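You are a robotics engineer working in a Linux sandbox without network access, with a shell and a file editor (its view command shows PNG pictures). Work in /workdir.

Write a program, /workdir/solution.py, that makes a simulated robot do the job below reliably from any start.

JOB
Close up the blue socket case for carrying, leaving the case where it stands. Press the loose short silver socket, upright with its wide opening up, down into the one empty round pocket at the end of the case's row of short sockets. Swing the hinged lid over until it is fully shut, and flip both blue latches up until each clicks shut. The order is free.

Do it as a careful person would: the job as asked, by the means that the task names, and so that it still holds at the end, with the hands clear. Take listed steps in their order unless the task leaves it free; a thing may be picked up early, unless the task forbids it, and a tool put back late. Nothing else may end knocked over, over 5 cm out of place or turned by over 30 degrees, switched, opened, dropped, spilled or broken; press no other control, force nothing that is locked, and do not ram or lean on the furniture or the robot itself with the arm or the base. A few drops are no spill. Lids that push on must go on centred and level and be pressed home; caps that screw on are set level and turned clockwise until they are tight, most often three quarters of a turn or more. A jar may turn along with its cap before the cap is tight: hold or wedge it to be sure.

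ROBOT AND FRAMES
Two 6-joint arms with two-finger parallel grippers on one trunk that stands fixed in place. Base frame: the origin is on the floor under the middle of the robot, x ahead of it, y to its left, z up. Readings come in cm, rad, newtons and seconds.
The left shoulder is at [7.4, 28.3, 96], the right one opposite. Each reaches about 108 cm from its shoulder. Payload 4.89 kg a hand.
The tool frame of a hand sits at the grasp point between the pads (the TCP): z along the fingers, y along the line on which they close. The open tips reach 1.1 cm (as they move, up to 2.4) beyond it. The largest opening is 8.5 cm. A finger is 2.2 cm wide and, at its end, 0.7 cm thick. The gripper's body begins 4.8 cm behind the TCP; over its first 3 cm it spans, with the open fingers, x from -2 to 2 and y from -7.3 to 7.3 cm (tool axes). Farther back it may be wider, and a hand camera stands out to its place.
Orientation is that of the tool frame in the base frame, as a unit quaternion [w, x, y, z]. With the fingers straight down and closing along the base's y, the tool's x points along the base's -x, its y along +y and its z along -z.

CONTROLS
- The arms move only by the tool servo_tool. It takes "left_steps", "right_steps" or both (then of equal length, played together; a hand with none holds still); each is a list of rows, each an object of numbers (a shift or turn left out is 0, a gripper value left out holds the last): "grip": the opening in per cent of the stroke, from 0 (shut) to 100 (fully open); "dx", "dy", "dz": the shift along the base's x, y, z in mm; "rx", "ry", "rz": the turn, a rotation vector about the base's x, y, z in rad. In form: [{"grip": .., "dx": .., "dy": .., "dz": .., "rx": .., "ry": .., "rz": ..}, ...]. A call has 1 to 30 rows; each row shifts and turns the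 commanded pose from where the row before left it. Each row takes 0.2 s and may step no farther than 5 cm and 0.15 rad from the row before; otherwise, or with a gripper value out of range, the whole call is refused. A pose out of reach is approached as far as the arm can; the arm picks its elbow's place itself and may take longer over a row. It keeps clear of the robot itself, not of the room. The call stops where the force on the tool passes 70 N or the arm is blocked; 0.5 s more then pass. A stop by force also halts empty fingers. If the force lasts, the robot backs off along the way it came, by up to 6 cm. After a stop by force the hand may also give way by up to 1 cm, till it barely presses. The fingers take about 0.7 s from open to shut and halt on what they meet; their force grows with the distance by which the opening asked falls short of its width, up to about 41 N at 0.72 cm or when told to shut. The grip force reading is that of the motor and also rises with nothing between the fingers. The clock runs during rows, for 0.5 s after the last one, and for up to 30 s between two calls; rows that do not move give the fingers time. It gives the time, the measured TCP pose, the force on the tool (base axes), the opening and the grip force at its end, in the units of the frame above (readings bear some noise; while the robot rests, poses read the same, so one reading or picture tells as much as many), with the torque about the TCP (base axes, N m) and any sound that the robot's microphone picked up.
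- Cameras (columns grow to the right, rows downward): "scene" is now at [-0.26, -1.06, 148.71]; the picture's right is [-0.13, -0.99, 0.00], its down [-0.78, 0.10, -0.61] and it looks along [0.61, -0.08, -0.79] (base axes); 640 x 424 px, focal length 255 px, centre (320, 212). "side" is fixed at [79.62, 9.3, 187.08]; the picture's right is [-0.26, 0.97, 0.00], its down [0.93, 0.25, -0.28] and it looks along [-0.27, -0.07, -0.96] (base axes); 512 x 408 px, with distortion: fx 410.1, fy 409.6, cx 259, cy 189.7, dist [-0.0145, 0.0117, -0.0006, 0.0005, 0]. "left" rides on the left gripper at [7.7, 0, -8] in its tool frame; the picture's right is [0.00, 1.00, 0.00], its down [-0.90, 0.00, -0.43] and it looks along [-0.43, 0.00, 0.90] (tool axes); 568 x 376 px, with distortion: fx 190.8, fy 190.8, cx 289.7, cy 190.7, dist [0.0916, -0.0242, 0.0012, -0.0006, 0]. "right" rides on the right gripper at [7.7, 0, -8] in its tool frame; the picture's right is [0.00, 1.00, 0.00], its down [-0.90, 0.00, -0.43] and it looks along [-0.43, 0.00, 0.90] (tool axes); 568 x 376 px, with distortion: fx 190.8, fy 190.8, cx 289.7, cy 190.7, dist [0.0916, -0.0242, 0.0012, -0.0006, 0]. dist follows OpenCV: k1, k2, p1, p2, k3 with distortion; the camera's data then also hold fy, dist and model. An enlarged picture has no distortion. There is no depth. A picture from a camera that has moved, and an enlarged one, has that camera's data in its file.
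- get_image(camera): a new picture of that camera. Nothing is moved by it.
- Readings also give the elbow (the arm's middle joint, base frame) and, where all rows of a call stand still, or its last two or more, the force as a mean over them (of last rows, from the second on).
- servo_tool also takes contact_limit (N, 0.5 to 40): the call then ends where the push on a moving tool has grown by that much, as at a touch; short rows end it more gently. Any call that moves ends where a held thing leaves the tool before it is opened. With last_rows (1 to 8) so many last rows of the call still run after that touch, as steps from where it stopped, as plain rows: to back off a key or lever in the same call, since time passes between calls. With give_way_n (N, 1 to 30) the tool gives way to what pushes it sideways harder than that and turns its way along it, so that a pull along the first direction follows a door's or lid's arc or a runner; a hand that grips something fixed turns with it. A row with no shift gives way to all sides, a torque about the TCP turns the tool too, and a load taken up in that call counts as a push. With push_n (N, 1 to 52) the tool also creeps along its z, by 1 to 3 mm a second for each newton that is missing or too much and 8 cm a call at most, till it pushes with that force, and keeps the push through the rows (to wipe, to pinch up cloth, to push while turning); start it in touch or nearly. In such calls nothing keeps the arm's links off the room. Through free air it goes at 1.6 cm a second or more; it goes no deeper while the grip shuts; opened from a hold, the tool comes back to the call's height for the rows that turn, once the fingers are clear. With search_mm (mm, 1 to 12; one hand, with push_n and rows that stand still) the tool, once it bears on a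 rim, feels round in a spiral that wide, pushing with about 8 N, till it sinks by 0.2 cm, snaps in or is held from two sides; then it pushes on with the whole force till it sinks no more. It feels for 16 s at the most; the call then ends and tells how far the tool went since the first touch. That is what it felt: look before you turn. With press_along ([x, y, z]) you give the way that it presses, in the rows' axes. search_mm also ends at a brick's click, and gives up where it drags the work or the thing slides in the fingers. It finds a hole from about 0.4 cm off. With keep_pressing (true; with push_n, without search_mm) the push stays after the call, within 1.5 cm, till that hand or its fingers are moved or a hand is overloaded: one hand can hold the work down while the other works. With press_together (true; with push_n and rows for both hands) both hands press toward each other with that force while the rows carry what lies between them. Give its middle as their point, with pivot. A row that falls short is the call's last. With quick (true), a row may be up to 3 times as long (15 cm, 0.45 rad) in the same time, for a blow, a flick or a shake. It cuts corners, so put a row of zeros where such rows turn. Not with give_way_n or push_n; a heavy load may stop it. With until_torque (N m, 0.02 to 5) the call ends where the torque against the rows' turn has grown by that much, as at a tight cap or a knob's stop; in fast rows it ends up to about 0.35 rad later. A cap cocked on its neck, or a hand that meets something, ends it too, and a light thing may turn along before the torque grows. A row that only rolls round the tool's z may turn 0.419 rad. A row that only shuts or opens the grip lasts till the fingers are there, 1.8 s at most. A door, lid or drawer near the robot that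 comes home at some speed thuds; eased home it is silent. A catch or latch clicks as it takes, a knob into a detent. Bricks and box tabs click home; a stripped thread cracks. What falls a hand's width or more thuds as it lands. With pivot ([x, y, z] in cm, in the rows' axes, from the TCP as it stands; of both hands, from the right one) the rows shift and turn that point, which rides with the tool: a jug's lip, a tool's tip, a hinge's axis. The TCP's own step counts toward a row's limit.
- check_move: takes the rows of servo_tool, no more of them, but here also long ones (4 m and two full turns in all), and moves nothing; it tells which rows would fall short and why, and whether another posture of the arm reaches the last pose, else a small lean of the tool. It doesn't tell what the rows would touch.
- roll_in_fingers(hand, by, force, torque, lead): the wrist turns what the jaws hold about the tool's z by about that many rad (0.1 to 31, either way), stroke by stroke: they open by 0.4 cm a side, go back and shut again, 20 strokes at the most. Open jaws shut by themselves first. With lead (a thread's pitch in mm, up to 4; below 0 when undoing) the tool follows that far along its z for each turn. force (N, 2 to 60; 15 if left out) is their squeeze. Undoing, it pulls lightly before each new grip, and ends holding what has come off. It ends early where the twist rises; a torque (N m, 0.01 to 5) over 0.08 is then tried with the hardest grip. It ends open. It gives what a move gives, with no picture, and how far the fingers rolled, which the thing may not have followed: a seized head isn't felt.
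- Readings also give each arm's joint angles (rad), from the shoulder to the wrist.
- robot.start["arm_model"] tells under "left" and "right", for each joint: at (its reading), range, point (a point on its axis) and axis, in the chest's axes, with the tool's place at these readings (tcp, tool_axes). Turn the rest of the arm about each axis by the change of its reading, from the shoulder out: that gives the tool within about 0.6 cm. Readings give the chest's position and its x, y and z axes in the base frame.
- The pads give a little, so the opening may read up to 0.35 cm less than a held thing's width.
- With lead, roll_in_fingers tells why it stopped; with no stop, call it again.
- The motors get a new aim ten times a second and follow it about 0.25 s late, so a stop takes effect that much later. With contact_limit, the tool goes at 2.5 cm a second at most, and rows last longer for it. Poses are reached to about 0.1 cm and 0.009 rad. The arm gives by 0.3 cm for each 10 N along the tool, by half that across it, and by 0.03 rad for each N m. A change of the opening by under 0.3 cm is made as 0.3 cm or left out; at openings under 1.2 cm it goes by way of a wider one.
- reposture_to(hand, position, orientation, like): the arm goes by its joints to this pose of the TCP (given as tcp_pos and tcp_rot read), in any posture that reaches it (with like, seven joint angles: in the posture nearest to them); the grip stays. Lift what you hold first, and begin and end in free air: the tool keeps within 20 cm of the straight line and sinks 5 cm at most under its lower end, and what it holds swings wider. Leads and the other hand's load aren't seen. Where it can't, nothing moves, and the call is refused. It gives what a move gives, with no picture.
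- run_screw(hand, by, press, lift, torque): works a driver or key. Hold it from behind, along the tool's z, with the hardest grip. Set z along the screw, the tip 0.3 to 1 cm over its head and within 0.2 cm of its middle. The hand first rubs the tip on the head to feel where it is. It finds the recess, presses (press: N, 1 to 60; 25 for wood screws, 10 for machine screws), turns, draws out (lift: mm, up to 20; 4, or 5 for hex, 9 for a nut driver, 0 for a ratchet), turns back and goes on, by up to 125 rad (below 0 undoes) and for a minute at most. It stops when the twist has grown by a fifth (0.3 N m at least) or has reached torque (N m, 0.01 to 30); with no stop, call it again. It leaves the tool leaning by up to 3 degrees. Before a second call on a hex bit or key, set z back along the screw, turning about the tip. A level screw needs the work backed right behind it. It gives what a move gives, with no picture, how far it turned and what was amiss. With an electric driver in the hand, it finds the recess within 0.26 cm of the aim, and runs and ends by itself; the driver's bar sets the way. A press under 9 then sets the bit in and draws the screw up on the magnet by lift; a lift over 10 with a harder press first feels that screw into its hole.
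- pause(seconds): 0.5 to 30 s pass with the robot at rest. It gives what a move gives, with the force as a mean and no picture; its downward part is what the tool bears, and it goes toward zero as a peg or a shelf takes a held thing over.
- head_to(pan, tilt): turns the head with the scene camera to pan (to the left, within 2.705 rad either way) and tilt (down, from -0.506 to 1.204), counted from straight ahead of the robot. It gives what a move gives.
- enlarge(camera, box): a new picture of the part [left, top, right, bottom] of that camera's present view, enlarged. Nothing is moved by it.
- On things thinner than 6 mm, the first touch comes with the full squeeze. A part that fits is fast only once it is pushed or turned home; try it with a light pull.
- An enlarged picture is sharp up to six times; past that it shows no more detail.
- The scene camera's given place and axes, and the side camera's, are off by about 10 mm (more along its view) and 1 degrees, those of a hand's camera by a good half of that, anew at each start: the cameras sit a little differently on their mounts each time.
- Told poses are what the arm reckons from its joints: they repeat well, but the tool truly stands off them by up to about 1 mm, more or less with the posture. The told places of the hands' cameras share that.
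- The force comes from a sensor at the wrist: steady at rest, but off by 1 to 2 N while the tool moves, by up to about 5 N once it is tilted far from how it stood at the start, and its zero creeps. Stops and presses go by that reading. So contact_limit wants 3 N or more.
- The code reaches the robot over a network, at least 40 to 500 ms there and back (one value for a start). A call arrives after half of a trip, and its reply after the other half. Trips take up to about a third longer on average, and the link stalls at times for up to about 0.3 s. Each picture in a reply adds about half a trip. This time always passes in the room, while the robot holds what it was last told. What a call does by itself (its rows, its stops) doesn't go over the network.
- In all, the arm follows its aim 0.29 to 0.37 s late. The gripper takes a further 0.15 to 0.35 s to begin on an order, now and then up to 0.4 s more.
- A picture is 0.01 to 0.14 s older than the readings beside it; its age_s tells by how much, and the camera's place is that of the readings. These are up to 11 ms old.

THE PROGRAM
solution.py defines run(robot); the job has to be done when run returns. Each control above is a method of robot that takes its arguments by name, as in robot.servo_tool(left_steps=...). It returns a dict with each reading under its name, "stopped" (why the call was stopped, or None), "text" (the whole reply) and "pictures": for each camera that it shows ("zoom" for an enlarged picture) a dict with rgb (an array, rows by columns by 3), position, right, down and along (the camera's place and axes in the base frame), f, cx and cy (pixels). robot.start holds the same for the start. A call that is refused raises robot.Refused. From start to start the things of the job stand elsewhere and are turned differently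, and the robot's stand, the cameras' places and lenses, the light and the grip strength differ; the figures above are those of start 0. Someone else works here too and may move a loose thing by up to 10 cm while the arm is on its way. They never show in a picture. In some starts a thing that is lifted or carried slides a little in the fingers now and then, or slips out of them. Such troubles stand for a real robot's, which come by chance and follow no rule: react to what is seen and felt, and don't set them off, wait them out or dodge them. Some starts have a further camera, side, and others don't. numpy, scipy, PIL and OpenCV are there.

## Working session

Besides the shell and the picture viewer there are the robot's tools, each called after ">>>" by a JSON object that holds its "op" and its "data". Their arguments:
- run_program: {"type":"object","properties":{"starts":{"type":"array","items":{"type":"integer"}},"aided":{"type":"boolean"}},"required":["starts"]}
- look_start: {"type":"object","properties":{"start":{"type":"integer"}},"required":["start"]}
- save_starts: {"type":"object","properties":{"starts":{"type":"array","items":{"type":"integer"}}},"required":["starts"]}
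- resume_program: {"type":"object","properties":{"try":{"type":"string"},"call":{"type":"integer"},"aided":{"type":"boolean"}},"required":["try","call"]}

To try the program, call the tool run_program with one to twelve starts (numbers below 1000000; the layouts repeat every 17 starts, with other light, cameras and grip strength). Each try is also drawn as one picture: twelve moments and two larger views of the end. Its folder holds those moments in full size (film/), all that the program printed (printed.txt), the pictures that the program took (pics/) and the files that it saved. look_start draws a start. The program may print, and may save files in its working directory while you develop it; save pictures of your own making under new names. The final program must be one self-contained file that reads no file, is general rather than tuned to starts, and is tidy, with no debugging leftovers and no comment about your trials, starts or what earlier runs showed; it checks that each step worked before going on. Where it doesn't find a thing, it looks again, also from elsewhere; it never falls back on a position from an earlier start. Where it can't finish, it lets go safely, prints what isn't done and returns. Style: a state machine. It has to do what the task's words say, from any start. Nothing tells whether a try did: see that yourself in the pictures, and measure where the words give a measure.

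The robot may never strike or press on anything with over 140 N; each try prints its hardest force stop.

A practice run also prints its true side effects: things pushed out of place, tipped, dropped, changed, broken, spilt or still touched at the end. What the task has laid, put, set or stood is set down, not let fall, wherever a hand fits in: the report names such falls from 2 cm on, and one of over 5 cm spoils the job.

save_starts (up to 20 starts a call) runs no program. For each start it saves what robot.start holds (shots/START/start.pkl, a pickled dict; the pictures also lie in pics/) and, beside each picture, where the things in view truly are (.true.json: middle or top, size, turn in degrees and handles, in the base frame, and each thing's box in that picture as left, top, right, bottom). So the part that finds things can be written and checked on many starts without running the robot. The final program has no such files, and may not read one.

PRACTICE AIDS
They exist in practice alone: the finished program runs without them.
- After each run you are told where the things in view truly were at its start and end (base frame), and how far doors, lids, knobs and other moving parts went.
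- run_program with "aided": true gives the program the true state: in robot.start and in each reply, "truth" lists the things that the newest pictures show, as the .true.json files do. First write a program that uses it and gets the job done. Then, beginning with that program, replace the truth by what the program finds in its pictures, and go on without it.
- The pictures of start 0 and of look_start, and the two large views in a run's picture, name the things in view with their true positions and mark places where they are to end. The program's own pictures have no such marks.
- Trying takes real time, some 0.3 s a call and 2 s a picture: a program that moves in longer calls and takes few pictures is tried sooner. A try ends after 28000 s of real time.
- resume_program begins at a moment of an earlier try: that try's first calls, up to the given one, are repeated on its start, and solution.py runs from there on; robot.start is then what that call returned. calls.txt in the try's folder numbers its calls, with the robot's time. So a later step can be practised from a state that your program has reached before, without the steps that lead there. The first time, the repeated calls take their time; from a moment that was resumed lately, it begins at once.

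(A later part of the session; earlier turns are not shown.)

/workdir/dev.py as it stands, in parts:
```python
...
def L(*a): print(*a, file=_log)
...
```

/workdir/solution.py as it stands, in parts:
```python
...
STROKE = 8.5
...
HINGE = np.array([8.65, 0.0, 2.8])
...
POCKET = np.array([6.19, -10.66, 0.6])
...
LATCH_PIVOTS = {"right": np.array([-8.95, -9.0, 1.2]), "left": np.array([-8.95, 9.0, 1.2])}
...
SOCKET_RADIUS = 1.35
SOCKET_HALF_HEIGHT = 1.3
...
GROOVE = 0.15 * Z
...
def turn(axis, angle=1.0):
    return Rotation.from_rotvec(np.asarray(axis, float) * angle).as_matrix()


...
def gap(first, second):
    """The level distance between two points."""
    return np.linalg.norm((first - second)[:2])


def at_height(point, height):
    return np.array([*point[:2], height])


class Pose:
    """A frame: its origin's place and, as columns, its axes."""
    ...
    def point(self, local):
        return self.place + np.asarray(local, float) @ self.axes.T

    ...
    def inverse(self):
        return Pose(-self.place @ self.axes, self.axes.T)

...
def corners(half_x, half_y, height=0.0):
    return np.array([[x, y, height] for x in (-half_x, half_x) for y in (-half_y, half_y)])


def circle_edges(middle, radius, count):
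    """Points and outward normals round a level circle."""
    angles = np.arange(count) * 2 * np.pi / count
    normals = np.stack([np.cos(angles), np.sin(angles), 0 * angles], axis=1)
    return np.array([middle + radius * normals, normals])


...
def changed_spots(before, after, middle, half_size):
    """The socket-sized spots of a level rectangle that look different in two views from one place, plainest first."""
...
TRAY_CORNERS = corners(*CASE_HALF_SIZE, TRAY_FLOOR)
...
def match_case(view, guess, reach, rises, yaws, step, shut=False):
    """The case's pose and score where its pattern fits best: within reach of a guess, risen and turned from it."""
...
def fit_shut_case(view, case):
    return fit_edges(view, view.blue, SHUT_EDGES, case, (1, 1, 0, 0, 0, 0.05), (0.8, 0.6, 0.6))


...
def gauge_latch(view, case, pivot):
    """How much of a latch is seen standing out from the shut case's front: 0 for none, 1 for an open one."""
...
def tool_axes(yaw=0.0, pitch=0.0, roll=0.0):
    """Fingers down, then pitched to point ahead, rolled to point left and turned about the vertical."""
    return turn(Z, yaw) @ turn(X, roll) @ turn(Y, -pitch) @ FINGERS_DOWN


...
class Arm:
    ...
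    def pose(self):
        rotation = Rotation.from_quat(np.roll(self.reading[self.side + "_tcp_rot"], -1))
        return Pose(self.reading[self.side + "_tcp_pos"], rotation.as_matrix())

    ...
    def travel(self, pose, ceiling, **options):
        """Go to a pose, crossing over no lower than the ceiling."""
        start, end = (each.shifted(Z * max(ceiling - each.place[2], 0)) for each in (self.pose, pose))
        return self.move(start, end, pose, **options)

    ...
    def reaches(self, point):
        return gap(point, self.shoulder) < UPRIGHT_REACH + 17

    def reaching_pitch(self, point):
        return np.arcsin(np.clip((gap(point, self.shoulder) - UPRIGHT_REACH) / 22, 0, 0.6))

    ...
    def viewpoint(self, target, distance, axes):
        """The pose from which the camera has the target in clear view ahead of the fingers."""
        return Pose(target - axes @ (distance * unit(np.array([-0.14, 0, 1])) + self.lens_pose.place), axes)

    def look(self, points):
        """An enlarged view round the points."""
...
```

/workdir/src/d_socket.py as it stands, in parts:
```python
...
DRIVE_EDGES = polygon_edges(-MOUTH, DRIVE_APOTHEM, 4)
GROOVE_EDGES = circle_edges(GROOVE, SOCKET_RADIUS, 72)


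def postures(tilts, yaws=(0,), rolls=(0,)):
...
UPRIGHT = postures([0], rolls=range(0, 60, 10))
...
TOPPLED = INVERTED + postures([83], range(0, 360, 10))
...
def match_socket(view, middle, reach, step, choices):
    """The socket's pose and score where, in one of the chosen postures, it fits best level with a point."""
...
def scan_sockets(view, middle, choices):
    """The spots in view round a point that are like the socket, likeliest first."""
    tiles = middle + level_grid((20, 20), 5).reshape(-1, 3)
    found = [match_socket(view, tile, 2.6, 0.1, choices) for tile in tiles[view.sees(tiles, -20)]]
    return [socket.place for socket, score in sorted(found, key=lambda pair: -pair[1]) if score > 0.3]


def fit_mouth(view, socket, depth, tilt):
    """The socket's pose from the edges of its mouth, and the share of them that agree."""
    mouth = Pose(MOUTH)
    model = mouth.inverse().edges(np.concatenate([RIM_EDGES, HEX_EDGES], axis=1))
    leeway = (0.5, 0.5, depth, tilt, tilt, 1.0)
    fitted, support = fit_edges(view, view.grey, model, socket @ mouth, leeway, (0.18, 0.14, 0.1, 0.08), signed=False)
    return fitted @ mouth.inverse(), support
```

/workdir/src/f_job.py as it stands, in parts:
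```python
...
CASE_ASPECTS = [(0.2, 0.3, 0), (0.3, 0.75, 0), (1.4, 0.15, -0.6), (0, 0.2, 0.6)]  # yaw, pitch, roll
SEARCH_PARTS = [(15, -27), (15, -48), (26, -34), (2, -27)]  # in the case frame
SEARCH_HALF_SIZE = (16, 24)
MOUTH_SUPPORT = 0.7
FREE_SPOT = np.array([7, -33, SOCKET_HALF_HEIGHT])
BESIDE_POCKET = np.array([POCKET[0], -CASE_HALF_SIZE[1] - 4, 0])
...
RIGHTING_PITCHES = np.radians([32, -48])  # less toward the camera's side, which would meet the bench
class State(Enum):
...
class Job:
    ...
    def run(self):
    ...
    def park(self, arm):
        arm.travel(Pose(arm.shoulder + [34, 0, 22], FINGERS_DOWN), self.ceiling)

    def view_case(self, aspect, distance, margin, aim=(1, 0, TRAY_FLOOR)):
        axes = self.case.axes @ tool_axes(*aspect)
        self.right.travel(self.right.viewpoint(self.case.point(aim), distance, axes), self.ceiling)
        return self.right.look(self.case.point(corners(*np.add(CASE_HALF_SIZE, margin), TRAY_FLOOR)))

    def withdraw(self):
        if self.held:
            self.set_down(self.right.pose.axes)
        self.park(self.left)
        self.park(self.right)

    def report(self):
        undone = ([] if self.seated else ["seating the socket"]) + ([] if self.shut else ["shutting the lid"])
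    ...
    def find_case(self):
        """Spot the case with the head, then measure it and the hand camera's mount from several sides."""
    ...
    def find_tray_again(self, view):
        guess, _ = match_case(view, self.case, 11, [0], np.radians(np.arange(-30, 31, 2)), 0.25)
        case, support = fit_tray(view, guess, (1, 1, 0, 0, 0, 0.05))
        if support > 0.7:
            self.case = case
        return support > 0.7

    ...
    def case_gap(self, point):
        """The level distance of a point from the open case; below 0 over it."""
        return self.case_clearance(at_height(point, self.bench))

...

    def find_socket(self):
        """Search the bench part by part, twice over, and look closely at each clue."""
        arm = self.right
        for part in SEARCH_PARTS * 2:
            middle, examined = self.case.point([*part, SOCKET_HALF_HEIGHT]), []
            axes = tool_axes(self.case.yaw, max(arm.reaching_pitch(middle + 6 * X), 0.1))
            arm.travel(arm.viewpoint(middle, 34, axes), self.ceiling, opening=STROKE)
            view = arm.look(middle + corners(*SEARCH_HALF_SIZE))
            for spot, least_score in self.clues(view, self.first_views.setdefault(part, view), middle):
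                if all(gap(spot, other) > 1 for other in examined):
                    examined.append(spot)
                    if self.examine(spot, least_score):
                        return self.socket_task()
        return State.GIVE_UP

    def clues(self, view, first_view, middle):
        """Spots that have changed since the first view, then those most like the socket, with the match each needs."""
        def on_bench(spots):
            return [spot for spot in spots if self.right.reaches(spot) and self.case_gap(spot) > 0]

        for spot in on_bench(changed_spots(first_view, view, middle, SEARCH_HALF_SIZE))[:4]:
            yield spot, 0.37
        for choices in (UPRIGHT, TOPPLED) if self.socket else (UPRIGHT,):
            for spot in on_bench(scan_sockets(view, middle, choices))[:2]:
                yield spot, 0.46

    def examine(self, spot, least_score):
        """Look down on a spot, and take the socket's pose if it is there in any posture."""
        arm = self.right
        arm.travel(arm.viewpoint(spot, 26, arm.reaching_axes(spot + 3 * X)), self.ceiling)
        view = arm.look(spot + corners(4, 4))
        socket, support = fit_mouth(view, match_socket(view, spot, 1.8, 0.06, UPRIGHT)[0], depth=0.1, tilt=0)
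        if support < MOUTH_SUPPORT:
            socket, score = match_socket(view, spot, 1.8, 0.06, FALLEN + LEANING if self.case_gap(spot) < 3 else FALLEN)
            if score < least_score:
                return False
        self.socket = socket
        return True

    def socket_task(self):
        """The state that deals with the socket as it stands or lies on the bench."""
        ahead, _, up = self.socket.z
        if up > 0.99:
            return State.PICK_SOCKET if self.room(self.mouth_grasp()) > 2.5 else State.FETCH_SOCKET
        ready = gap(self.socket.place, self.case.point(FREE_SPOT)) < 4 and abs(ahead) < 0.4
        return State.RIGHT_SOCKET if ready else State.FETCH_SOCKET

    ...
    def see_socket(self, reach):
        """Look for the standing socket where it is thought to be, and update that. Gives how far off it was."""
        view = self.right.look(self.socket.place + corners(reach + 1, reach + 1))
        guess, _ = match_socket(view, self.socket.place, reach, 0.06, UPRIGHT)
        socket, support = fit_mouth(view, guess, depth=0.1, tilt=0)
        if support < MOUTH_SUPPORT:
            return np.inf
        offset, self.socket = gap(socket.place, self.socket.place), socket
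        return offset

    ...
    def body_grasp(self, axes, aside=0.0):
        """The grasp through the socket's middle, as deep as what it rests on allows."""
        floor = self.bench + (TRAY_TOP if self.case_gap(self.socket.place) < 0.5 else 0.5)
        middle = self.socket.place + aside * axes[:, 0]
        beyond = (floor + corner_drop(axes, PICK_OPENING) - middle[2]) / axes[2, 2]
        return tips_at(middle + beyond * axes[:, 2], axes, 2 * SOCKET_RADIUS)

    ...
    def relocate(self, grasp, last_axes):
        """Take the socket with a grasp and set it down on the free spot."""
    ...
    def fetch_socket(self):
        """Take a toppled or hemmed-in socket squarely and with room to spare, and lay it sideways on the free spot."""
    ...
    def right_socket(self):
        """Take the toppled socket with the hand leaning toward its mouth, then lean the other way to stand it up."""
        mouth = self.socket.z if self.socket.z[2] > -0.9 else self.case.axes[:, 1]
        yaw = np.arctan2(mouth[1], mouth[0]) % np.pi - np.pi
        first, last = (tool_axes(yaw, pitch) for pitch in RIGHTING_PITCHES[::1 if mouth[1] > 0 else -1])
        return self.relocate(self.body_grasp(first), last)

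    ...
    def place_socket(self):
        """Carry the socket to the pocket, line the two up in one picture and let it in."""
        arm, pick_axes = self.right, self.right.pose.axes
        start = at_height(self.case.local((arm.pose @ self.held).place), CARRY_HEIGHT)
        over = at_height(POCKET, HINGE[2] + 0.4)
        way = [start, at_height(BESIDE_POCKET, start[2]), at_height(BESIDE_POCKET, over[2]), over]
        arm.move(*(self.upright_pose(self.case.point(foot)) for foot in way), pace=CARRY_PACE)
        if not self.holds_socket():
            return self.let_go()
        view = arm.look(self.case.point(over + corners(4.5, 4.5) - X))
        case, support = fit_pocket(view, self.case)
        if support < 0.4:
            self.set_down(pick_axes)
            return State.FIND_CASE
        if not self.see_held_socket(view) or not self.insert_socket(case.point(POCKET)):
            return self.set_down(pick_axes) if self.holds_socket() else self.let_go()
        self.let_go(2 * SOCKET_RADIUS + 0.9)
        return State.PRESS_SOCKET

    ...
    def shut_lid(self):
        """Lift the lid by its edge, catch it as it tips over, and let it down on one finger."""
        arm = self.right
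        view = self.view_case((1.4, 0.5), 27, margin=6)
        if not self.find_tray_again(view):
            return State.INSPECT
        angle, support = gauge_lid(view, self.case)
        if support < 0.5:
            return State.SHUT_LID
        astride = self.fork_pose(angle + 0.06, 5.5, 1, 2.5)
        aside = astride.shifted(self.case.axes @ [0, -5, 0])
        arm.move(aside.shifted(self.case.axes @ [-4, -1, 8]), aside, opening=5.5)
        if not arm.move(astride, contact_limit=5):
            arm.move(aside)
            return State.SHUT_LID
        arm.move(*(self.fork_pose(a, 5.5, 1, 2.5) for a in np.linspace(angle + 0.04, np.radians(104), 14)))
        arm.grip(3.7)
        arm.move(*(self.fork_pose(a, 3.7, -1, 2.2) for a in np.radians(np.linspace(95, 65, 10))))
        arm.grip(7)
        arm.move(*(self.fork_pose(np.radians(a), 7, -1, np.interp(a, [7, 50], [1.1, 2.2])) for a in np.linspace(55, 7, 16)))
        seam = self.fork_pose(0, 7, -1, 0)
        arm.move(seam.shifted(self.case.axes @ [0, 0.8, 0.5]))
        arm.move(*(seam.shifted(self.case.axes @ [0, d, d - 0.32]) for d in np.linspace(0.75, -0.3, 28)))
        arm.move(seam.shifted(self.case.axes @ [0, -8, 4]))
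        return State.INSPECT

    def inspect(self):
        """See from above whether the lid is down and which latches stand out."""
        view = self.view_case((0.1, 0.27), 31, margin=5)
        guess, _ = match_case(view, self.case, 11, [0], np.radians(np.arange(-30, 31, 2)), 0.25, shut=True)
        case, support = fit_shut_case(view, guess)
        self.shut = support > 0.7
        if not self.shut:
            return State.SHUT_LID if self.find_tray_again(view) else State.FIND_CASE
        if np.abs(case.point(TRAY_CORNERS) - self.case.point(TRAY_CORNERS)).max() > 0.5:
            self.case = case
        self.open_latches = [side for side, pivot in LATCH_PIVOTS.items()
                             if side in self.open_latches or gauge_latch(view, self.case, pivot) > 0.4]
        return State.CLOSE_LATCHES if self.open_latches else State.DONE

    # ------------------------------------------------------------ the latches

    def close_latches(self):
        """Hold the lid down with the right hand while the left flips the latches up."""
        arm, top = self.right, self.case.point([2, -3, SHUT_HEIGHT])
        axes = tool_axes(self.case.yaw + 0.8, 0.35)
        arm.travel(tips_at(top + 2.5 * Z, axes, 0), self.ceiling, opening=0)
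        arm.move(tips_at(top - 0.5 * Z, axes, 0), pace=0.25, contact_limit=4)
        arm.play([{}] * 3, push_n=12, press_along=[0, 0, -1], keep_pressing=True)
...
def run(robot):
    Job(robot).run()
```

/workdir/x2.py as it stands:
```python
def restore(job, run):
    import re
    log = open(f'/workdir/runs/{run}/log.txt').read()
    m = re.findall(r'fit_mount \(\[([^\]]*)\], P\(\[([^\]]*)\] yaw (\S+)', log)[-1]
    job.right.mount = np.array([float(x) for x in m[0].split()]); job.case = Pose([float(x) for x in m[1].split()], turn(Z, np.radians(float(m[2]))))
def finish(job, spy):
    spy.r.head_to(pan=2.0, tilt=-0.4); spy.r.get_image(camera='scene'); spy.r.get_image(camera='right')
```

```bash
cd /workdir && python - <<'EOF'
p='src/d_socket.py'; s=open(p).read()
s+='''

def find_standing(view, middle, reach):
    """The pose of the socket if it stands upright within reach of a point, else None."""
    guess, score = match_socket(view, middle, reach, 0.06, UPRIGHT)
    socket, support = fit_mouth(view, guess, depth=0.1, tilt=0)
    return socket if score > 0.25 and support > MOUTH_SUPPORT else None
'''
s=s.replace("GROOVE_EDGES = circle_edges(GROOVE, SOCKET_RADIUS, 72)\n","GROOVE_EDGES = circle_edges(GROOVE, SOCKET_RADIUS, 72)\nMOUTH_SUPPORT = 0.7\n")
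open(p,'w').write(s)
p='src/f_job.py'; s=open(p).read()
s=s.replace("MOUTH_SUPPORT = 0.7\n","")
s=s.replace('''        socket, support = fit_mouth(view, match_socket(view, spot, 1.8, 0.06, UPRIGHT)[0], depth=0.1, tilt=0)
        if support < MOUTH_SUPPORT:
''','''        socket = find_standing(view, spot, 1.8)
        if not socket:
''')
s=s.replace('''        guess, _ = match_socket(view, self.socket.place, reach, 0.06, UPRIGHT)
        socket, support = fit_mouth(view, guess, depth=0.1, tilt=0)
        if support < MOUTH_SUPPORT:
''','''        socket = find_standing(view, self.socket.place, reach)
        if not socket:
''')
s=s.replace('''        if support > 0.7:
            self.held = self.right.pose.inverse() @ socket
        return support > 0.7''','''        if support > MOUTH_SUPPORT:
            self.held = self.right.pose.inverse() @ socket
        return support > MOUTH_SUPPORT''')
open(p,'w').write(s)
EOF
cat > x5.py <<'EOF'
def dev_main(job, spy):
    job.find_case(); job.find_socket()
    job.fetch_socket(); job.find_socket()
    job.relocate(job.body_grasp(tool_axes(-np.pi/2, RIGHTING_PITCHES[0])), tool_axes(-np.pi/2, RIGHTING_PITCHES[1])); job.find_socket()
    job.socket = job.socket @ Pose(axes=turn(X, np.pi)); job.right_socket()
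    L('DROP')
    job.find_case = lambda: State.FIND_SOCKET
    job.shut_lid = lambda: State.DONE
    job.run(); finish(job, spy)
EOF
cat src/*.py dev.py x2.py x5.py > solution.py; python -c "import solution"
```

```text
(no output)
```

>>> {"op": "run_program", "data": {"starts": [19,25], "aided": true}}

```text
start 19: the program ran to its end; ended at 168 s after 94 calls; force stops 0; side effects: none; picture: runs/031_start19/film.png
truly, at the start (base frame, cm): 19 mm socket middle [86.1, -18.3, 79.3], turned -153.0 degrees; 19 mm socket pocket top [75.6, 2.4, 78.6], turned -47.0 degrees; socket case lid middle [86.3, 13.2, 84.0], turned to 147.7 degrees (shut 0.0, open 181.0); left case latch middle [58.4, 22.0, 79.4], turned to 80.8 degrees (shut 0.0, open 85.0); right case latch middle [58.5, 4.0, 79.4], turned to 80.8 degrees (shut 0.0, open 85.0)
truly, at the end (base frame, cm): 19 mm socket middle [75.7, 2.5, 79.9], turned -112.0 degrees; 19 mm socket pocket top [75.6, 2.4, 78.6], turned -47.0 degrees; socket case lid middle [86.3, 13.2, 84.0], turned to 147.7 degrees (shut 0.0, open 181.0); left case latch middle [58.4, 22.0, 79.4], turned to 80.8 degrees (shut 0.0, open 85.0); right case latch middle [58.5, 4.0, 79.4], turned to 80.8 degrees (shut 0.0, open 85.0)
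truly, parts that move: socket case lid turns from 0 (shut) to 181 (open) degrees: 147.7 at the start, 147.7 to 147.7 on the way, 147.7 at the end; left case latch turns from 0 (shut) to 85 (open) degrees: 80.8 at the start, 80.8 to 80.8 on the way, 80.8 at the end; right case latch turns from 0 (shut) to 85 (open) degrees: 80.8 at the start, 80.8 to 80.8 on the way, 80.8 at the end; fourth gear turns from 0 (shut) to 360 (open) degrees: 0.5 at the start, 0.5 to 0.5 on the way, 0.5 at the end
Not done: shutting the lid, closing the right latch, closing the left latch.

start 25: the program ran to its end; ended at 206 s after 103 calls; force stops 0; side effects: none; picture: runs/031_start25/film.png
truly, at the start (base frame, cm): 19 mm socket middle [75.4, -29.7, 79.3], turned -172.0 degrees; 19 mm socket pocket top [75.6, 7.4, 78.6], turned -47.0 degrees; socket case lid middle [86.3, 18.2, 84.0], turned to 147.7 degrees (shut 0.0, open 181.0); left case latch middle [58.4, 27.0, 79.4], turned to 80.8 degrees (shut 0.0, open 85.0); right case latch middle [58.5, 9.0, 79.4], turned to 80.8 degrees (shut 0.0, open 85.0)
truly, at the end (base frame, cm): 19 mm socket middle [75.7, 7.5, 79.9], turned -103.0 degrees; 19 mm socket pocket top [75.6, 7.4, 78.6], turned -47.0 degrees; socket case lid middle [86.3, 18.2, 84.0], turned to 147.7 degrees (shut 0.0, open 181.0); left case latch middle [58.4, 27.0, 79.4], turned to 80.8 degrees (shut 0.0, open 85.0); right case latch middle [58.5, 9.0, 79.4], turned to 80.8 degrees (shut 0.0, open 85.0)
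truly, parts that move: socket case lid turns from 0 (shut) to 181 (open) degrees: 147.7 at the start, 147.7 to 147.7 on the way, 147.7 at the end; left case latch turns from 0 (shut) to 85 (open) degrees: 80.8 at the start, 80.8 to 80.8 on the way, 80.8 at the end; right case latch turns from 0 (shut) to 85 (open) degrees: 80.8 at the start, 80.8 to 80.8 on the way, 80.8 at the end; fourth gear turns from 0 (shut) to 360 (open) degrees: 0.5 at the start, 0.5 to 0.5 on the way, 0.5 at the end; synchro sleeve slides from -5 (shut) to 5 (open) mm: 0.1 at the start, 0.1 to 0.1 on the way, 0.1 at the end; third gear turns from 0 (shut) to 360 (open) degrees: 0.3 at the start, 0.3 to 0.3 on the way, 0.3 at the end
Not done: shutting the lid, closing the right latch, closing the left latch.
```

```bash
cd /workdir && python lc.py runs/031*; grep -h "come\|thud" runs/019*/log.txt runs/020*/log.txt runs/023*/log.txt | sort | uniq -c; grep -l thud runs/0{19,20,23}*/log.txt; sed -n '/## shut_lid/,/## inspect/p' runs/020_start0/log.txt | cut -c1-200
```

```text
031_start19 DROP #find T(76.4, -20.8, 79.3 180°) f0.45 m0.82[0.0 0.0 -1.0] #right #find T(77.8, -20.1, 79.4 80°) f0.67 m0.13[0.0 0.0 -1.0] T(77.8, -20.1, 79.4 80°) f0.29 m0.53[0.1 1.0 0.2] #right #find T(76.6, -19.8, 79.3 0°) f0.84 #pick #place #press
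031_start25 DROP #find T(76.6, -16.0, 79.3 180°) f0.39 m0.79[0.0 0.0 -1.0] #right #find T(77.9, -15.2, 79.4 80°) f0.38 m0.52[0.0 1.0 0.2] #right SLIP@[76.72, -15.78, 83.13] #find T(77.4, -15.3, 79.4 80°) f0.57 m0.07[-0.5 -0.8 0.2] T(77.4, -15.3, 79.4 80°) f0.32 m0.56[-0.1 1.0 0.2] #right #find T(76.6, -14.8, 79.3 0°) f0.98 #pick #place #press
      5     >> heard: thud
runs/019_start3/log.txt
runs/020_start0/log.txt
runs/020_start5/log.txt
runs/020_start7/log.txt
runs/020_start8/log.txt
## shut_lid
34 view_case r t53 [64.3, 7.75, 98.71] F [0.9, -0.7, -0.1] op 5.24 0.0 
35 view_case PIC [([70.7, 2.4, 79.9], 0), 80.8, 80.8, ([64.2, 13.1, 79.3], 0), 147.7]
   = match_case (P([64.25 13.4  78.02] yaw 0.7 up [0. 0.]), 0.582) 0.1s
   = fit_tray (P([64.27 13.15 78.02] yaw 0.7 up [0. 0.]), 0.929) 0.0s
   = gauge_lid (2.574, 0.978) 0.0s
36 shut_lid r t57 [84.21, -3.29, 86.14] F [0.9, -0.3, 0.2] op 5.53 0.1 
37 shut_lid r t59 [84.08, 1.67, 86.18] F [1.8, -0.4, 0.0] op 5.53 0.0 
38 shut_lid r t63 [76.43, 0.97, 92.43] F [3.2, -1.6, 0.4] op 5.57 0.8 
39 grip r t64 [76.45, 0.97, 92.43] F [2.7, -0.7, 0.8] op 3.76 0.5 
40 shut_lid r t67 [69.61, 0.15, 92.86] F [1.3, 0.2, -0.5] op 3.76 0.3 
41 grip r t69 [69.61, 0.15, 92.85] F [1.3, 0.1, -0.6] op 7.05 0.0 
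42 shut_lid r t73 [61.28, 1.99, 85.28] F [0.6, -1.0, -2.2] op 7.09 0.1 
43 shut_lid r t74 [60.59, 1.92, 85.12] F [2.3, -2.4, -2.2] op 7.09 1.5 
44 shut_lid r t80 [60.5, 0.94, 83.96] F [0.6, 0.4, 0.3] op 7.05 0.1 
    >> heard: thud
45 shut_lid r t82 [60.69, -6.8, 88.61] F [1.0, 0.6, -0.3] op 7.05 0.2 
## inspect
```

```bash
cd /workdir && sed -i 's/\[0, d, d - 0.32\]/[0, d, d - 0.45]/' src/f_job.py && cat src/*.py dev.py > solution.py; python -c "import solution"; for s in 019_start1 019_start2 019_start3 019_start4 020_start0 020_start5 020_start6 020_start7 020_start8 020_start9 020_start10 020_start12 020_start14 020_start15; do echo $s $(grep -c thud runs/$s/log.txt) $(sed -n '/## shut_lid/,/## inspect/p' runs/$s/log.txt | grep "fit_tray" | cut -c18-50) $(sed -n '/## shut_lid/,/## inspect/p' runs/$s/log.txt | grep "shut_lid r" | tail -3 | head -2 | cut -d' ' -f5-13 | tr '\n' ' '); done
```

```text
019_start1 0 [74.31 13.08 77.96] yaw 0.4 up [0 [70.59, 1.88, 84.97] F [2.8, -3.4, -3.9] op 7.13 [70.55, 0.87, 83.93] F [0.6, -1.5, -1.2] op 7.07
019_start2 0 [69.26 13.04 78.06] yaw 0.4 up [0 [65.49, 1.82, 85.09] F [0.8, -0.8, 0.0] op 7.12 [65.48, 0.85, 84.03] F [-0.1, 1.4, 2.7] op 7.08
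019_start3 1 [64.17 13.15 78.09] yaw 0.5 up [0 [60.42, 1.92, 85.17] F [3.0, -3.4, -1.6] op 7.04 [60.47, 0.95, 84.0] F [1.3, -1.1, 0.7] op 7.0
019_start4 0 [74.29 13.19 78.11] yaw 0.6 up [0 [70.6, 1.93, 85.18] F [1.9, -1.6, -2.2] op 7.04 [70.55, 0.96, 84.07] F [0.5, 0.1, -0.1] op 7.01
020_start0 1 [64.27 13.15 78.02] yaw 0.7 up [0 [60.59, 1.92, 85.12] F [2.3, -2.4, -2.2] op 7.09 [60.5, 0.94, 83.96] F [0.6, 0.4, 0.3] op 7.05
020_start5 1 [69.24 8.07 78.02] yaw 0.6 up [0 [65.45, -3.11, 85.1] F [2.2, -2.0, -2.3] op 7.12 [65.52, -4.15, 83.97] F [0.3, 0.3, 1.0] op 7.04
020_start6 0 [69.29 8.12 78.09] yaw 0.4 up [0 [65.52, -3.07, 85.1] F [-0.7, -1.5, -2.4] op 7.08 [65.49, -4.08, 84.13] F [-1.6, 1.2, -0.6] op 7.05
020_start7 1 [69.37 13.02 78.08] yaw 0.2 up [0 [65.56, 1.84, 85.08] F [1.0, -0.2, -3.3] op 7.06 [65.55, 0.85, 84.05] F [0.3, 2.4, -0.2] op 6.98
020_start8 1 [69.33 18.11 78.1 ] yaw 0.5 up [0 [65.58, 6.91, 85.09] F [-1.3, -3.1, -3.3] op 7.07 [65.55, 5.85, 84.06] F [-1.3, 0.1, -0.8] op 6.99
020_start9 0 [64.3 8.13 78.08] yaw 0.5 up [0 [60.56, -3.06, 85.14] F [0.2, -1.6, -2.4] op 7.12 [60.5, -4.07, 84.14] F [0.4, 0.2, 0.7] op 7.08
020_start10 0 [69.31 8.17 78.08] yaw 0.5 up [0 [65.6, -3.04, 85.1] F [0.3, -1.9, -0.5] op 7.08 [65.54, -4.05, 84.05] F [-0.4, 1.2, 1.7] op 7.03
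020_start12 0 [69.23 13.02 78.12] yaw 0.5 up [0 [65.53, 1.78, 85.11] F [1.4, -2.0, -3.3] op 7.09 [65.53, 0.83, 84.19] F [-0.5, 0.0, -0.8] op 7.05
020_start14 0 [64.3 13.17 78.02] yaw 0.5 up [0 [60.63, 1.98, 85.07] F [1.8, -2.8, -3.2] op 7.08 [60.44, 0.98, 83.94] F [0.8, 0.0, -0.5] op 7.0
020_start15 0 [64.23 13.06 78.06] yaw 0.5 up [0 [60.56, 1.86, 85.12] F [0.6, -2.8, -0.9] op 7.03 [60.46, 0.89, 84.07] F [-0.7, -1.0, 1.8] op 6.99
```

>>> {"op": "run_program", "data": {"starts": [0,3,5,7,8], "aided": true}}

```text
start 0: the program ran to its end; ended at 137 s after 74 calls; force stops 0; side effects: none; picture: runs/032_start0/film.png
truly, at the start (base frame, cm): 19 mm socket middle [73.7, -32.2, 79.3], turned -90.0 degrees; 19 mm socket pocket top [70.6, 2.4, 78.6], turned -47.0 degrees; socket case lid middle [81.3, 13.2, 84.0], turned to 147.7 degrees (shut 0.0, open 181.0); left case latch middle [53.4, 22.0, 79.4], turned to 80.8 degrees (shut 0.0, open 85.0); right case latch middle [53.5, 4.0, 79.4], turned to 80.8 degrees (shut 0.0, open 85.0)
truly, at the end (base frame, cm): 19 mm socket middle [70.7, 2.5, 79.9], turned -90.0 degrees; 19 mm socket pocket top [70.7, 2.5, 78.6], turned -47.0 degrees; socket case lid middle [64.2, 13.0, 82.6], turned to -0.0 degrees (shut 0.0, open 181.0); left case latch middle [55.1, 22.1, 81.1], turned to 0.0 degrees (shut 0.0, open 85.0); right case latch middle [55.3, 4.1, 81.1], turned to 0.0 degrees (shut 0.0, open 85.0)
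truly, parts that move: socket case lid turns from 0 (shut) to 181 (open) degrees: 147.7 at the start, -0 to 147.7 on the way, -0 at the end; left case latch turns from 0 (shut) to 85 (open) degrees: 80.8 at the start, 0 to 81 on the way, 0 at the end; right case latch turns from 0 (shut) to 85 (open) degrees: 80.8 at the start, 0 to 80.9 on the way, 0 at the end; fourth gear turns from 0 (shut) to 360 (open) degrees: 0.5 at the start, 0.5 to 0.5 on the way, 0.5 at the end; synchro sleeve slides from -5 (shut) to 5 (open) mm: 0.1 at the start, 0.1 to 0.1 on the way, 0.1 at the end; third gear turns from 0 (shut) to 360 (open) degrees: 0.3 at the start, 0.3 to 0.3 on the way, 0.3 at the end
The socket is seated and the case is latched.

start 3: the program ran to its end; ended at 158 s after 74 calls; force stops 0; side effects: none; picture: runs/032_start3/film.png
truly, at the start (base frame, cm): 19 mm socket middle [75.0, -21.4, 79.3], turned -3.0 degrees; 19 mm socket pocket top [70.6, 2.4, 78.6], turned -47.0 degrees; socket case lid middle [81.3, 13.2, 84.0], turned to 147.7 degrees (shut 0.0, open 181.0); left case latch middle [53.4, 22.0, 79.4], turned to 80.8 degrees (shut 0.0, open 85.0); right case latch middle [53.5, 4.0, 79.4], turned to 80.8 degrees (shut 0.0, open 85.0)
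truly, at the end (base frame, cm): 19 mm socket middle [70.7, 2.4, 79.9], turned -6.0 degrees; 19 mm socket pocket top [70.7, 2.4, 78.6], turned -47.0 degrees; socket case lid middle [64.2, 13.0, 82.6], turned to -0.0 degrees (shut 0.0, open 181.0); left case latch middle [55.1, 22.1, 81.1], turned to 0.0 degrees (shut 0.0, open 85.0); right case latch middle [55.3, 4.1, 81.1], turned to 0.0 degrees (shut 0.0, open 85.0)
truly, parts that move: socket case lid turns from 0 (shut) to 181 (open) degrees: 147.7 at the start, -0 to 147.7 on the way, -0 at the end; left case latch turns from 0 (shut) to 85 (open) degrees: 80.8 at the start, 0 to 81 on the way, 0 at the end; right case latch turns from 0 (shut) to 85 (open) degrees: 80.8 at the start, 0 to 80.9 on the way, 0 at the end; fourth gear turns from 0 (shut) to 360 (open) degrees: 0.5 at the start, 0.5 to 0.5 on the way, 0.5 at the end
The socket is seated and the case is latched.

start 5: the program ran to its end; ended at 171 s after 73 calls; force stops 0; side effects: none; picture: runs/032_start5/film.png
truly, at the start (base frame, cm): 19 mm socket middle [80.9, -20.5, 79.3], turned -25.0 degrees; 19 mm socket pocket top [75.6, -2.6, 78.6], turned -47.0 degrees; socket case lid middle [86.3, 8.2, 84.0], turned to 147.7 degrees (shut 0.0, open 181.0); left case latch middle [58.4, 17.0, 79.4], turned to 80.8 degrees (shut 0.0, open 85.0); right case latch middle [58.5, -1.0, 79.4], turned to 80.8 degrees (shut 0.0, open 85.0)
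truly, at the end (base frame, cm): 19 mm socket middle [75.7, -2.5, 79.9], turned -22.0 degrees; 19 mm socket pocket top [75.7, -2.5, 78.6], turned -47.0 degrees; socket case lid middle [69.2, 8.0, 82.6], turned to -0.0 degrees (shut 0.0, open 181.0); left case latch middle [60.1, 17.1, 81.1], turned to 0.0 degrees (shut 0.0, open 85.0); right case latch middle [60.3, -0.9, 81.1], turned to 0.0 degrees (shut 0.0, open 85.0)
truly, parts that move: socket case lid turns from 0 (shut) to 181 (open) degrees: 147.7 at the start, -0 to 147.7 on the way, -0 at the end; left case latch turns from 0 (shut) to 85 (open) degrees: 80.8 at the start, 0 to 81 on the way, 0 at the end; right case latch turns from 0 (shut) to 85 (open) degrees: 80.8 at the start, 0 to 81 on the way, 0 at the end
The socket is seated and the case is latched.

start 7: the program ran to its end; ended at 138 s after 73 calls; force stops 0; side effects: none; picture: runs/032_start7/film.png
truly, at the start (base frame, cm): 19 mm socket middle [77.4, -11.2, 79.3], turned -171.0 degrees; 19 mm socket pocket top [75.6, 2.4, 78.6], turned -47.0 degrees; socket case lid middle [86.3, 13.2, 84.0], turned to 147.7 degrees (shut 0.0, open 181.0); left case latch middle [58.4, 22.0, 79.4], turned to 80.8 degrees (shut 0.0, open 85.0); right case latch middle [58.5, 4.0, 79.4], turned to 80.8 degrees (shut 0.0, open 85.0)
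truly, at the end (base frame, cm): 19 mm socket middle [75.7, 2.4, 79.9], turned -162.0 degrees; 19 mm socket pocket top [75.6, 2.4, 78.6], turned -47.0 degrees; socket case lid middle [69.2, 13.0, 82.6], turned to -0.0 degrees (shut 0.0, open 181.0); left case latch middle [60.1, 22.1, 81.1], turned to 0.0 degrees (shut 0.0, open 85.0); right case latch middle [60.3, 4.1, 81.1], turned to 0.0 degrees (shut 0.0, open 85.0)
truly, parts that move: socket case lid turns from 0 (shut) to 181 (open) degrees: 147.7 at the start, -0 to 147.7 on the way, -0 at the end; left case latch turns from 0 (shut) to 85 (open) degrees: 80.8 at the start, 0 to 81 on the way, 0 at the end; right case latch turns from 0 (shut) to 85 (open) degrees: 80.8 at the start, 0 to 80.9 on the way, 0 at the end
The socket is seated and the case is latched.

start 8: the program ran to its end; ended at 149 s after 73 calls; force stops 0; side effects: none; picture: runs/032_start8/film.png
truly, at the start (base frame, cm): 19 mm socket middle [75.4, -29.7, 79.3], turned -172.0 degrees; 19 mm socket pocket top [75.6, 7.4, 78.6], turned -47.0 degrees; socket case lid middle [86.3, 18.2, 84.0], turned to 147.7 degrees (shut 0.0, open 181.0); left case latch middle [58.4, 27.0, 79.4], turned to 80.8 degrees (shut 0.0, open 85.0); right case latch middle [58.5, 9.0, 79.4], turned to 80.8 degrees (shut 0.0, open 85.0)
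truly, at the end (base frame, cm): 19 mm socket middle [75.8, 7.4, 79.9], turned -164.0 degrees; 19 mm socket pocket top [75.7, 7.4, 78.6], turned -47.0 degrees; socket case lid middle [69.2, 18.0, 82.6], turned to -0.0 degrees (shut 0.0, open 181.0); left case latch middle [60.1, 27.1, 81.1], turned to 0.0 degrees (shut 0.0, open 85.0); right case latch middle [60.3, 9.1, 81.1], turned to 0.0 degrees (shut 0.0, open 85.0)
truly, parts that move: socket case lid turns from 0 (shut) to 181 (open) degrees: 147.7 at the start, -0 to 147.7 on the way, -0 at the end; left case latch turns from 0 (shut) to 85 (open) degrees: 80.8 at the start, 0 to 81 on the way, 0 at the end; right case latch turns from 0 (shut) to 85 (open) degrees: 80.8 at the start, 0 to 80.9 on the way, 0 at the end; fourth gear turns from 0 (shut) to 360 (open) degrees: 0.5 at the start, 0.5 to 0.5 on the way, 0.5 at the end; synchro sleeve slides from -5 (shut) to 5 (open) mm: 0.1 at the start, 0.1 to 0.1 on the way, 0.1 at the end; third gear turns from 0 (shut) to 360 (open) degrees: 0.3 at the start, 0.3 to 0.3 on the way, 0.3 at the end
The socket is seated and the case is latched.
```

```bash
cd /workdir && for s in runs/032*; do echo $s $(grep -c thud $s/log.txt) $(sed -n '/## shut_lid/,/## inspect/p' $s/log.txt | grep "shut_lid r\|thud" | tail -5 | cut -d' ' -f5-12 | tr '\n' ' '); done; ls runs/032_start0 runs/032_start0/film | head -60
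```

```text
runs/032_start0 0 [69.65, 0.1, 92.85] F [1.2, 0.0, -0.5] op [61.32, 2.0, 85.28] F [0.5, -0.9, -1.6] op [60.52, 1.9, 85.09] F [2.0, -2.8, -2.0] op [60.49, 1.04, 83.93] F [1.0, 1.2, 0.1] op [60.64, -6.95, 88.49] F [1.1, -0.1, -0.3] op
runs/032_start3 0 [69.48, 0.28, 92.95] F [1.8, -1.0, 0.2] op [61.19, 2.03, 85.4] F [2.4, -1.8, -1.3] op [60.47, 1.97, 85.11] F [2.8, -3.2, -1.4] op [60.38, 0.94, 83.99] F [1.2, -1.4, 0.5] op [60.46, -6.7, 88.66] F [1.5, -0.6, 0.2] op
runs/032_start5 0 [74.62, -4.84, 92.83] F [0.3, 0.3, 1.2] op [66.28, -3.04, 85.26] F [0.5, -0.7, -0.9] op [65.52, -3.12, 85.12] F [1.2, -1.5, -1.5] op [65.5, -4.14, 83.83] F [0.1, -0.5, 0.9] op [65.58, -8.2, 86.47] F [0.4, 0.3, 0.4] op
runs/032_start7 0 [74.69, 0.09, 92.93] F [0.5, 2.4, -0.3] op [66.32, 1.85, 85.37] F [0.5, 1.2, -2.1] op [65.62, 1.88, 85.06] F [1.6, -1.7, -2.6] op [65.54, 0.86, 83.97] F [-0.3, 2.0, 0.6] op [65.49, -6.94, 88.55] F [0.6, 2.6, -1.2] op
runs/032_start8 0 [74.67, 5.13, 92.97] F [-2.1, 0.0, -2.0] op [66.27, 7.0, 85.37] F [-1.3, -1.2, -2.6] op [65.61, 6.92, 85.13] F [0.0, -2.1, -3.5] op [65.49, 5.93, 83.96] F [-1.6, 0.3, -1.0] op [65.61, -1.93, 88.57] F [-1.3, 0.2, -1.8] op
runs/032_start0:
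calls.txt
film
film.png
log.txt
p004.pkl
p006.pkl
p008.pkl
p010.pkl
p012.pkl
p014.pkl
p016.pkl
p018.pkl
p021.pkl
p024.pkl
p026.pkl
p035.pkl
p037.pkl
p049.pkl
p069.pkl
pics
printed.txt
solution.py

runs/032_start0/film:
00_0s.png
01_11s.png
02_24s.png
03_38s.png
04_50s.png
05_61s.png
06_75s.png
07_90s.png
08_105s.png
09_117s.png
10_134s.png
11_137s.png
```

View /workdir/runs/032_start7/film.png

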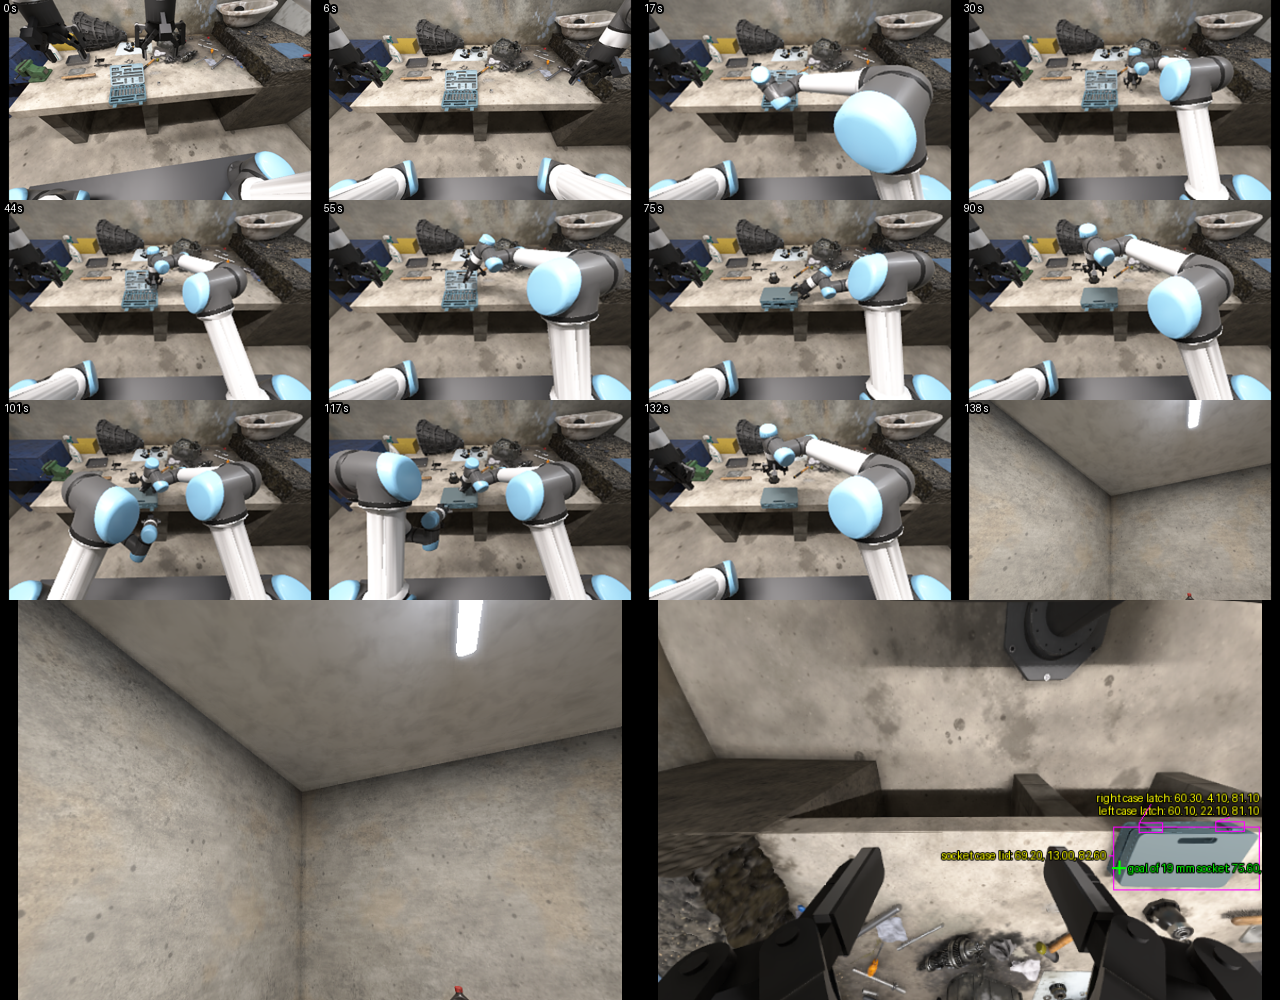

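```bash
cd /workdir && sed -n '/## inspect/,$p' runs/032_start7/log.txt | cut -c1-180
```

```text
## inspect
48 view_case r t90 [67.77, 12.89, 103.13] F [0.4, 0.9, -1.5] op 6.98 0.0 
49 view_case PIC [([75.7, 2.4, 79.9], 0), 80.9, 80.9, ([69.2, 13.2, 79.3], 0), -0.0]
   = match_case (P([69.13 13.29 78.07] yaw 0.2 up [0. 0.]), 0.756) 0.1s
   = fit_shut_case (P([69.42 13.03 78.07] yaw 0.3 up [0. 0.]), 1.000) 0.0s
## close_latches
50 close_latches r t93 [70.94, 9.45, 88.49] F [0.8, 1.2, -0.6] op 0.0 26.5 
51 close_latches r t96 [70.85, 9.45, 86.25] F [0.5, 1.3, 0.3] op 0.0 27.2 stopped in row 12 (right hand): the force on the tool changed by as much as was asked; the
52 close_latches r t98 [70.84, 9.45, 86.24] F [-1.6, -0.2, 13.4] op 0.0 26.5 
53 flip_latch l t101 [51.38, 4.02, 77.92] F [1.0, -0.4, -0.1] op 0.0 29.9 
54 flip_latch l t106 [56.69, 3.99, 82.07] F [0.1, -0.5, -0.6] op 0.0 26.7 
55 flip_latch l t107 [57.02, 3.99, 82.21] F [0.2, -0.5, -0.4] op 0.0 30.3 
56 flip_latch l t108 [57.2, 4.08, 82.1] F [0.8, -0.2, -0.1] op 0.0 29.6 
57 flip_latch l t109 [57.36, 3.98, 82.14] F [0.6, -0.3, -0.3] op 0.0 30.1 
    >> heard: click
58 flip_latch l t110 [53.4, 3.94, 82.18] F [1.4, -0.3, -0.5] op 0.0 30.0 
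59 flip_latch l t112 [51.3, 22.0, 77.8] F [0.9, -1.1, -0.4] op 0.0 29.7 
60 flip_latch l t117 [56.6, 22.01, 82.14] F [0.4, -0.3, -0.8] op 0.0 30.3 
61 flip_latch l t118 [56.96, 21.97, 82.07] F [0.7, -0.5, -0.5] op 0.0 28.4 
62 flip_latch l t119 [57.12, 21.99, 82.12] F [0.9, -0.3, -0.3] op 0.0 29.7 
    >> heard: click
63 flip_latch l t120 [53.14, 21.98, 82.2] F [1.5, 0.1, -0.4] op 0.0 29.5 
64 park l t124 [40.02, 42.01, 117.92] F [0.2, 0.1, -0.1] op 0.0 30.1 
65 close_latches r t125 [70.81, 9.43, 90.56] F [1.0, 2.0, -1.3] op 0.0 26.4 
66 close_latches r t127 [70.81, 9.43, 90.57] F [1.1, 1.7, -1.5] op 8.53 0.0 
## inspect
67 view_case r t130 [67.62, 12.72, 103.07] F [0.7, 1.2, -0.4] op 8.53 0.1 
68 view_case PIC [([75.7, 2.4, 79.9], 0), 0.0, 0.0, ([69.2, 13.2, 79.3], 0), -0.0]
   = match_case (P([68.88 13.29 78.07] yaw 0.2 up [0. 0.]), 0.812) 0.1s
   = fit_shut_case (P([69.45 13.04 78.07] yaw 0.3 up [0. 0.]), 1.000) 0.0s
   = gauge_latch 0.049 0.0s
   = gauge_latch -0.028 0.0s
69 park l t132 [39.95, 41.93, 118.02] F [0.0, 0.0, 0.1] op 0.0 29.6 
70 park r t136 [39.95, -41.89, 117.94] F [0.9, 1.0, -1.1] op 8.53 0.0 
```

```bash
cd /workdir && cat > mv.py <<'EOF'
import sys,re,glob,numpy as np
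for d in sorted(sum((glob.glob(a) for a in sys.argv[1:]),[])):
    try: t=open(d+'/log.txt').read()
    except: continue
    k=min([i for i in (t.find('## place_socket'),t.find('DROP'),t.find('## fetch')) if i>0]+[len(t)])
    P=[(m.group(1),m.group(2),tuple(float(x) for x in m.group(3).split(','))) for m in re.finditer(r'^(\d+) (\w+) PIC \[\(\[([^\]]*)\], \d+\)',t[:k],re.M)]
    P=[p for p in P if abs(p[2][1]-13.1)>6 or p[2][2]!=79.3 or p[2][1]<0]
    P=[p for p in P if p[2][1]<0]
    if P and np.ptp([p[2] for p in P],axis=0).max()>0.4: print(d,P)
print('done')
EOF
python mv.py 'runs/019*' 'runs/02*' 'runs/03*'
```

```text
done
```

```bash
cd /workdir && python - <<'EOF'
p='src/d_socket.py'; s=open(p).read()
s=s.replace('''    return [socket.place for socket, score in sorted(found, key=lambda pair: -pair[1]) if score > 0.3]''',
'''    spots = [socket.place for socket, score in sorted(found, key=lambda pair: -pair[1]) if score > 0.22]
    return [spot for k, spot in enumerate(spots) if all(gap(spot, other) > 1.5 for other in spots[:k])]''')
open(p,'w').write(s)
p='src/f_job.py'; s=open(p).read()
a=s.index("    def find_socket(self)"); b=s.index("    def examine(self")
s=s[:a]+'''    def find_socket(self):
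        """Search the bench part by part, then again from nearer, and look closely at each clue."""
        arm = self.right
        for distance, part in product((34, 28), SEARCH_PARTS):
            middle = self.case.point([*part, SOCKET_HALF_HEIGHT])
            axes = tool_axes(self.case.yaw, max(arm.reaching_pitch(middle + 6 * X), 0.1))
            arm.travel(arm.viewpoint(middle, distance, axes), self.ceiling, opening=STROKE)
            view = arm.look(middle + corners(*SEARCH_HALF_SIZE))
            first_view = self.first_views.setdefault((distance, part), view)
            if any(self.examine(*clue) for clue in self.clues(view, first_view, middle)):
                return self.socket_task()
        return State.GIVE_UP

    def clues(self, view, first_view, middle):
        """Spots that have changed or are like the socket, each with the score that a fallen one needs there."""
        def on_bench(spots):
            return [spot for spot in spots if self.right.reaches(spot) and self.case_gap(spot) > 0]

        yield from product(on_bench(changed_spots(first_view, view, middle, SEARCH_HALF_SIZE))[:4], [0.37])
        yield from product(on_bench(scan_sockets(view, middle, UPRIGHT))[:2], [np.inf])
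        if self.socket:
            yield from product(on_bench(scan_sockets(view, middle, TOPPLED))[:2], [0.46])

'''+s[b:]
s=s.replace('''        self.park(self.left)
        self.park(self.right)
        for pan in''','''        self.park(self.left)
        self.park(self.right)
        self.first_views.clear()
        for pan in''')
a=s.index("    def inspect(self)"); b=s.index("    # ------------------------------------------------------------ the latches")
s=s[:a]+'''    def inspect(self):
        """See from above whether the lid is down, looking from elsewhere if it is neither seen shut nor open."""
        for aspect, distance in (((0.1, 0.27), 31), ((0.4, 0.2), 36)):
            view = self.view_case(aspect, distance, margin=5)
            guess, _ = match_case(view, self.case, 11, [0], CASE_TURNS, 0.25, shut=True)
            case, support = fit_shut_case(view, guess)
            self.shut = support > 0.7
            if self.shut:
                return self.latch_task(view, case)
            if self.find_tray_again(view):
                return State.SHUT_LID
        return State.FIND_CASE

    def latch_task(self, view, case):
        """The state that follows on a view of the shut case. A latch is done once it has clicked and lies flat."""
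        if np.abs(case.point(TRAY_CORNERS) - self.case.point(TRAY_CORNERS)).max() > 0.5:
            self.case = case
        self.open_latches = [side for side, pivot in LATCH_PIVOTS.items()
                             if side in self.open_latches or gauge_latch(view, self.case, pivot) > 0.4]
        return State.CLOSE_LATCHES if self.open_latches else State.DONE

'''+s[b:]
s=s.replace("match_case(view, self.case, 11, [0], np.radians(np.arange(-30, 31, 2)), 0.25)","match_case(view, self.case, 11, [0], CASE_TURNS, 0.25)")
s=s.replace("SEARCH_PARTS = [","CASE_TURNS = np.radians(np.arange(-30, 31, 2))\nSEARCH_PARTS = [")
s=s.replace("over = at_height(POCKET, HINGE[2] + 0.4)","over = at_height(POCKET, HINGE[2] + 0.8)")
open(p,'w').write(s)
EOF
grep -h "place_socket PIC" runs/0{19,2*,3*}*/log.txt | sed -E 's/.*\(\[[^,]*, [^,]*, ([0-9.]*)\], ([0-9]*)\), .*\(\[.*/\1 \2/' | cut -c1-60 | sort | uniq -c; cat src/*.py dev.py > solution.py; python -c "import solution"
```

```text
      1 82.4 0
     15 82.5 0
      9 82.6 0
      2 82.6 1
      9 82.7 0
      1 82.7 1
      1 82.8 0
```

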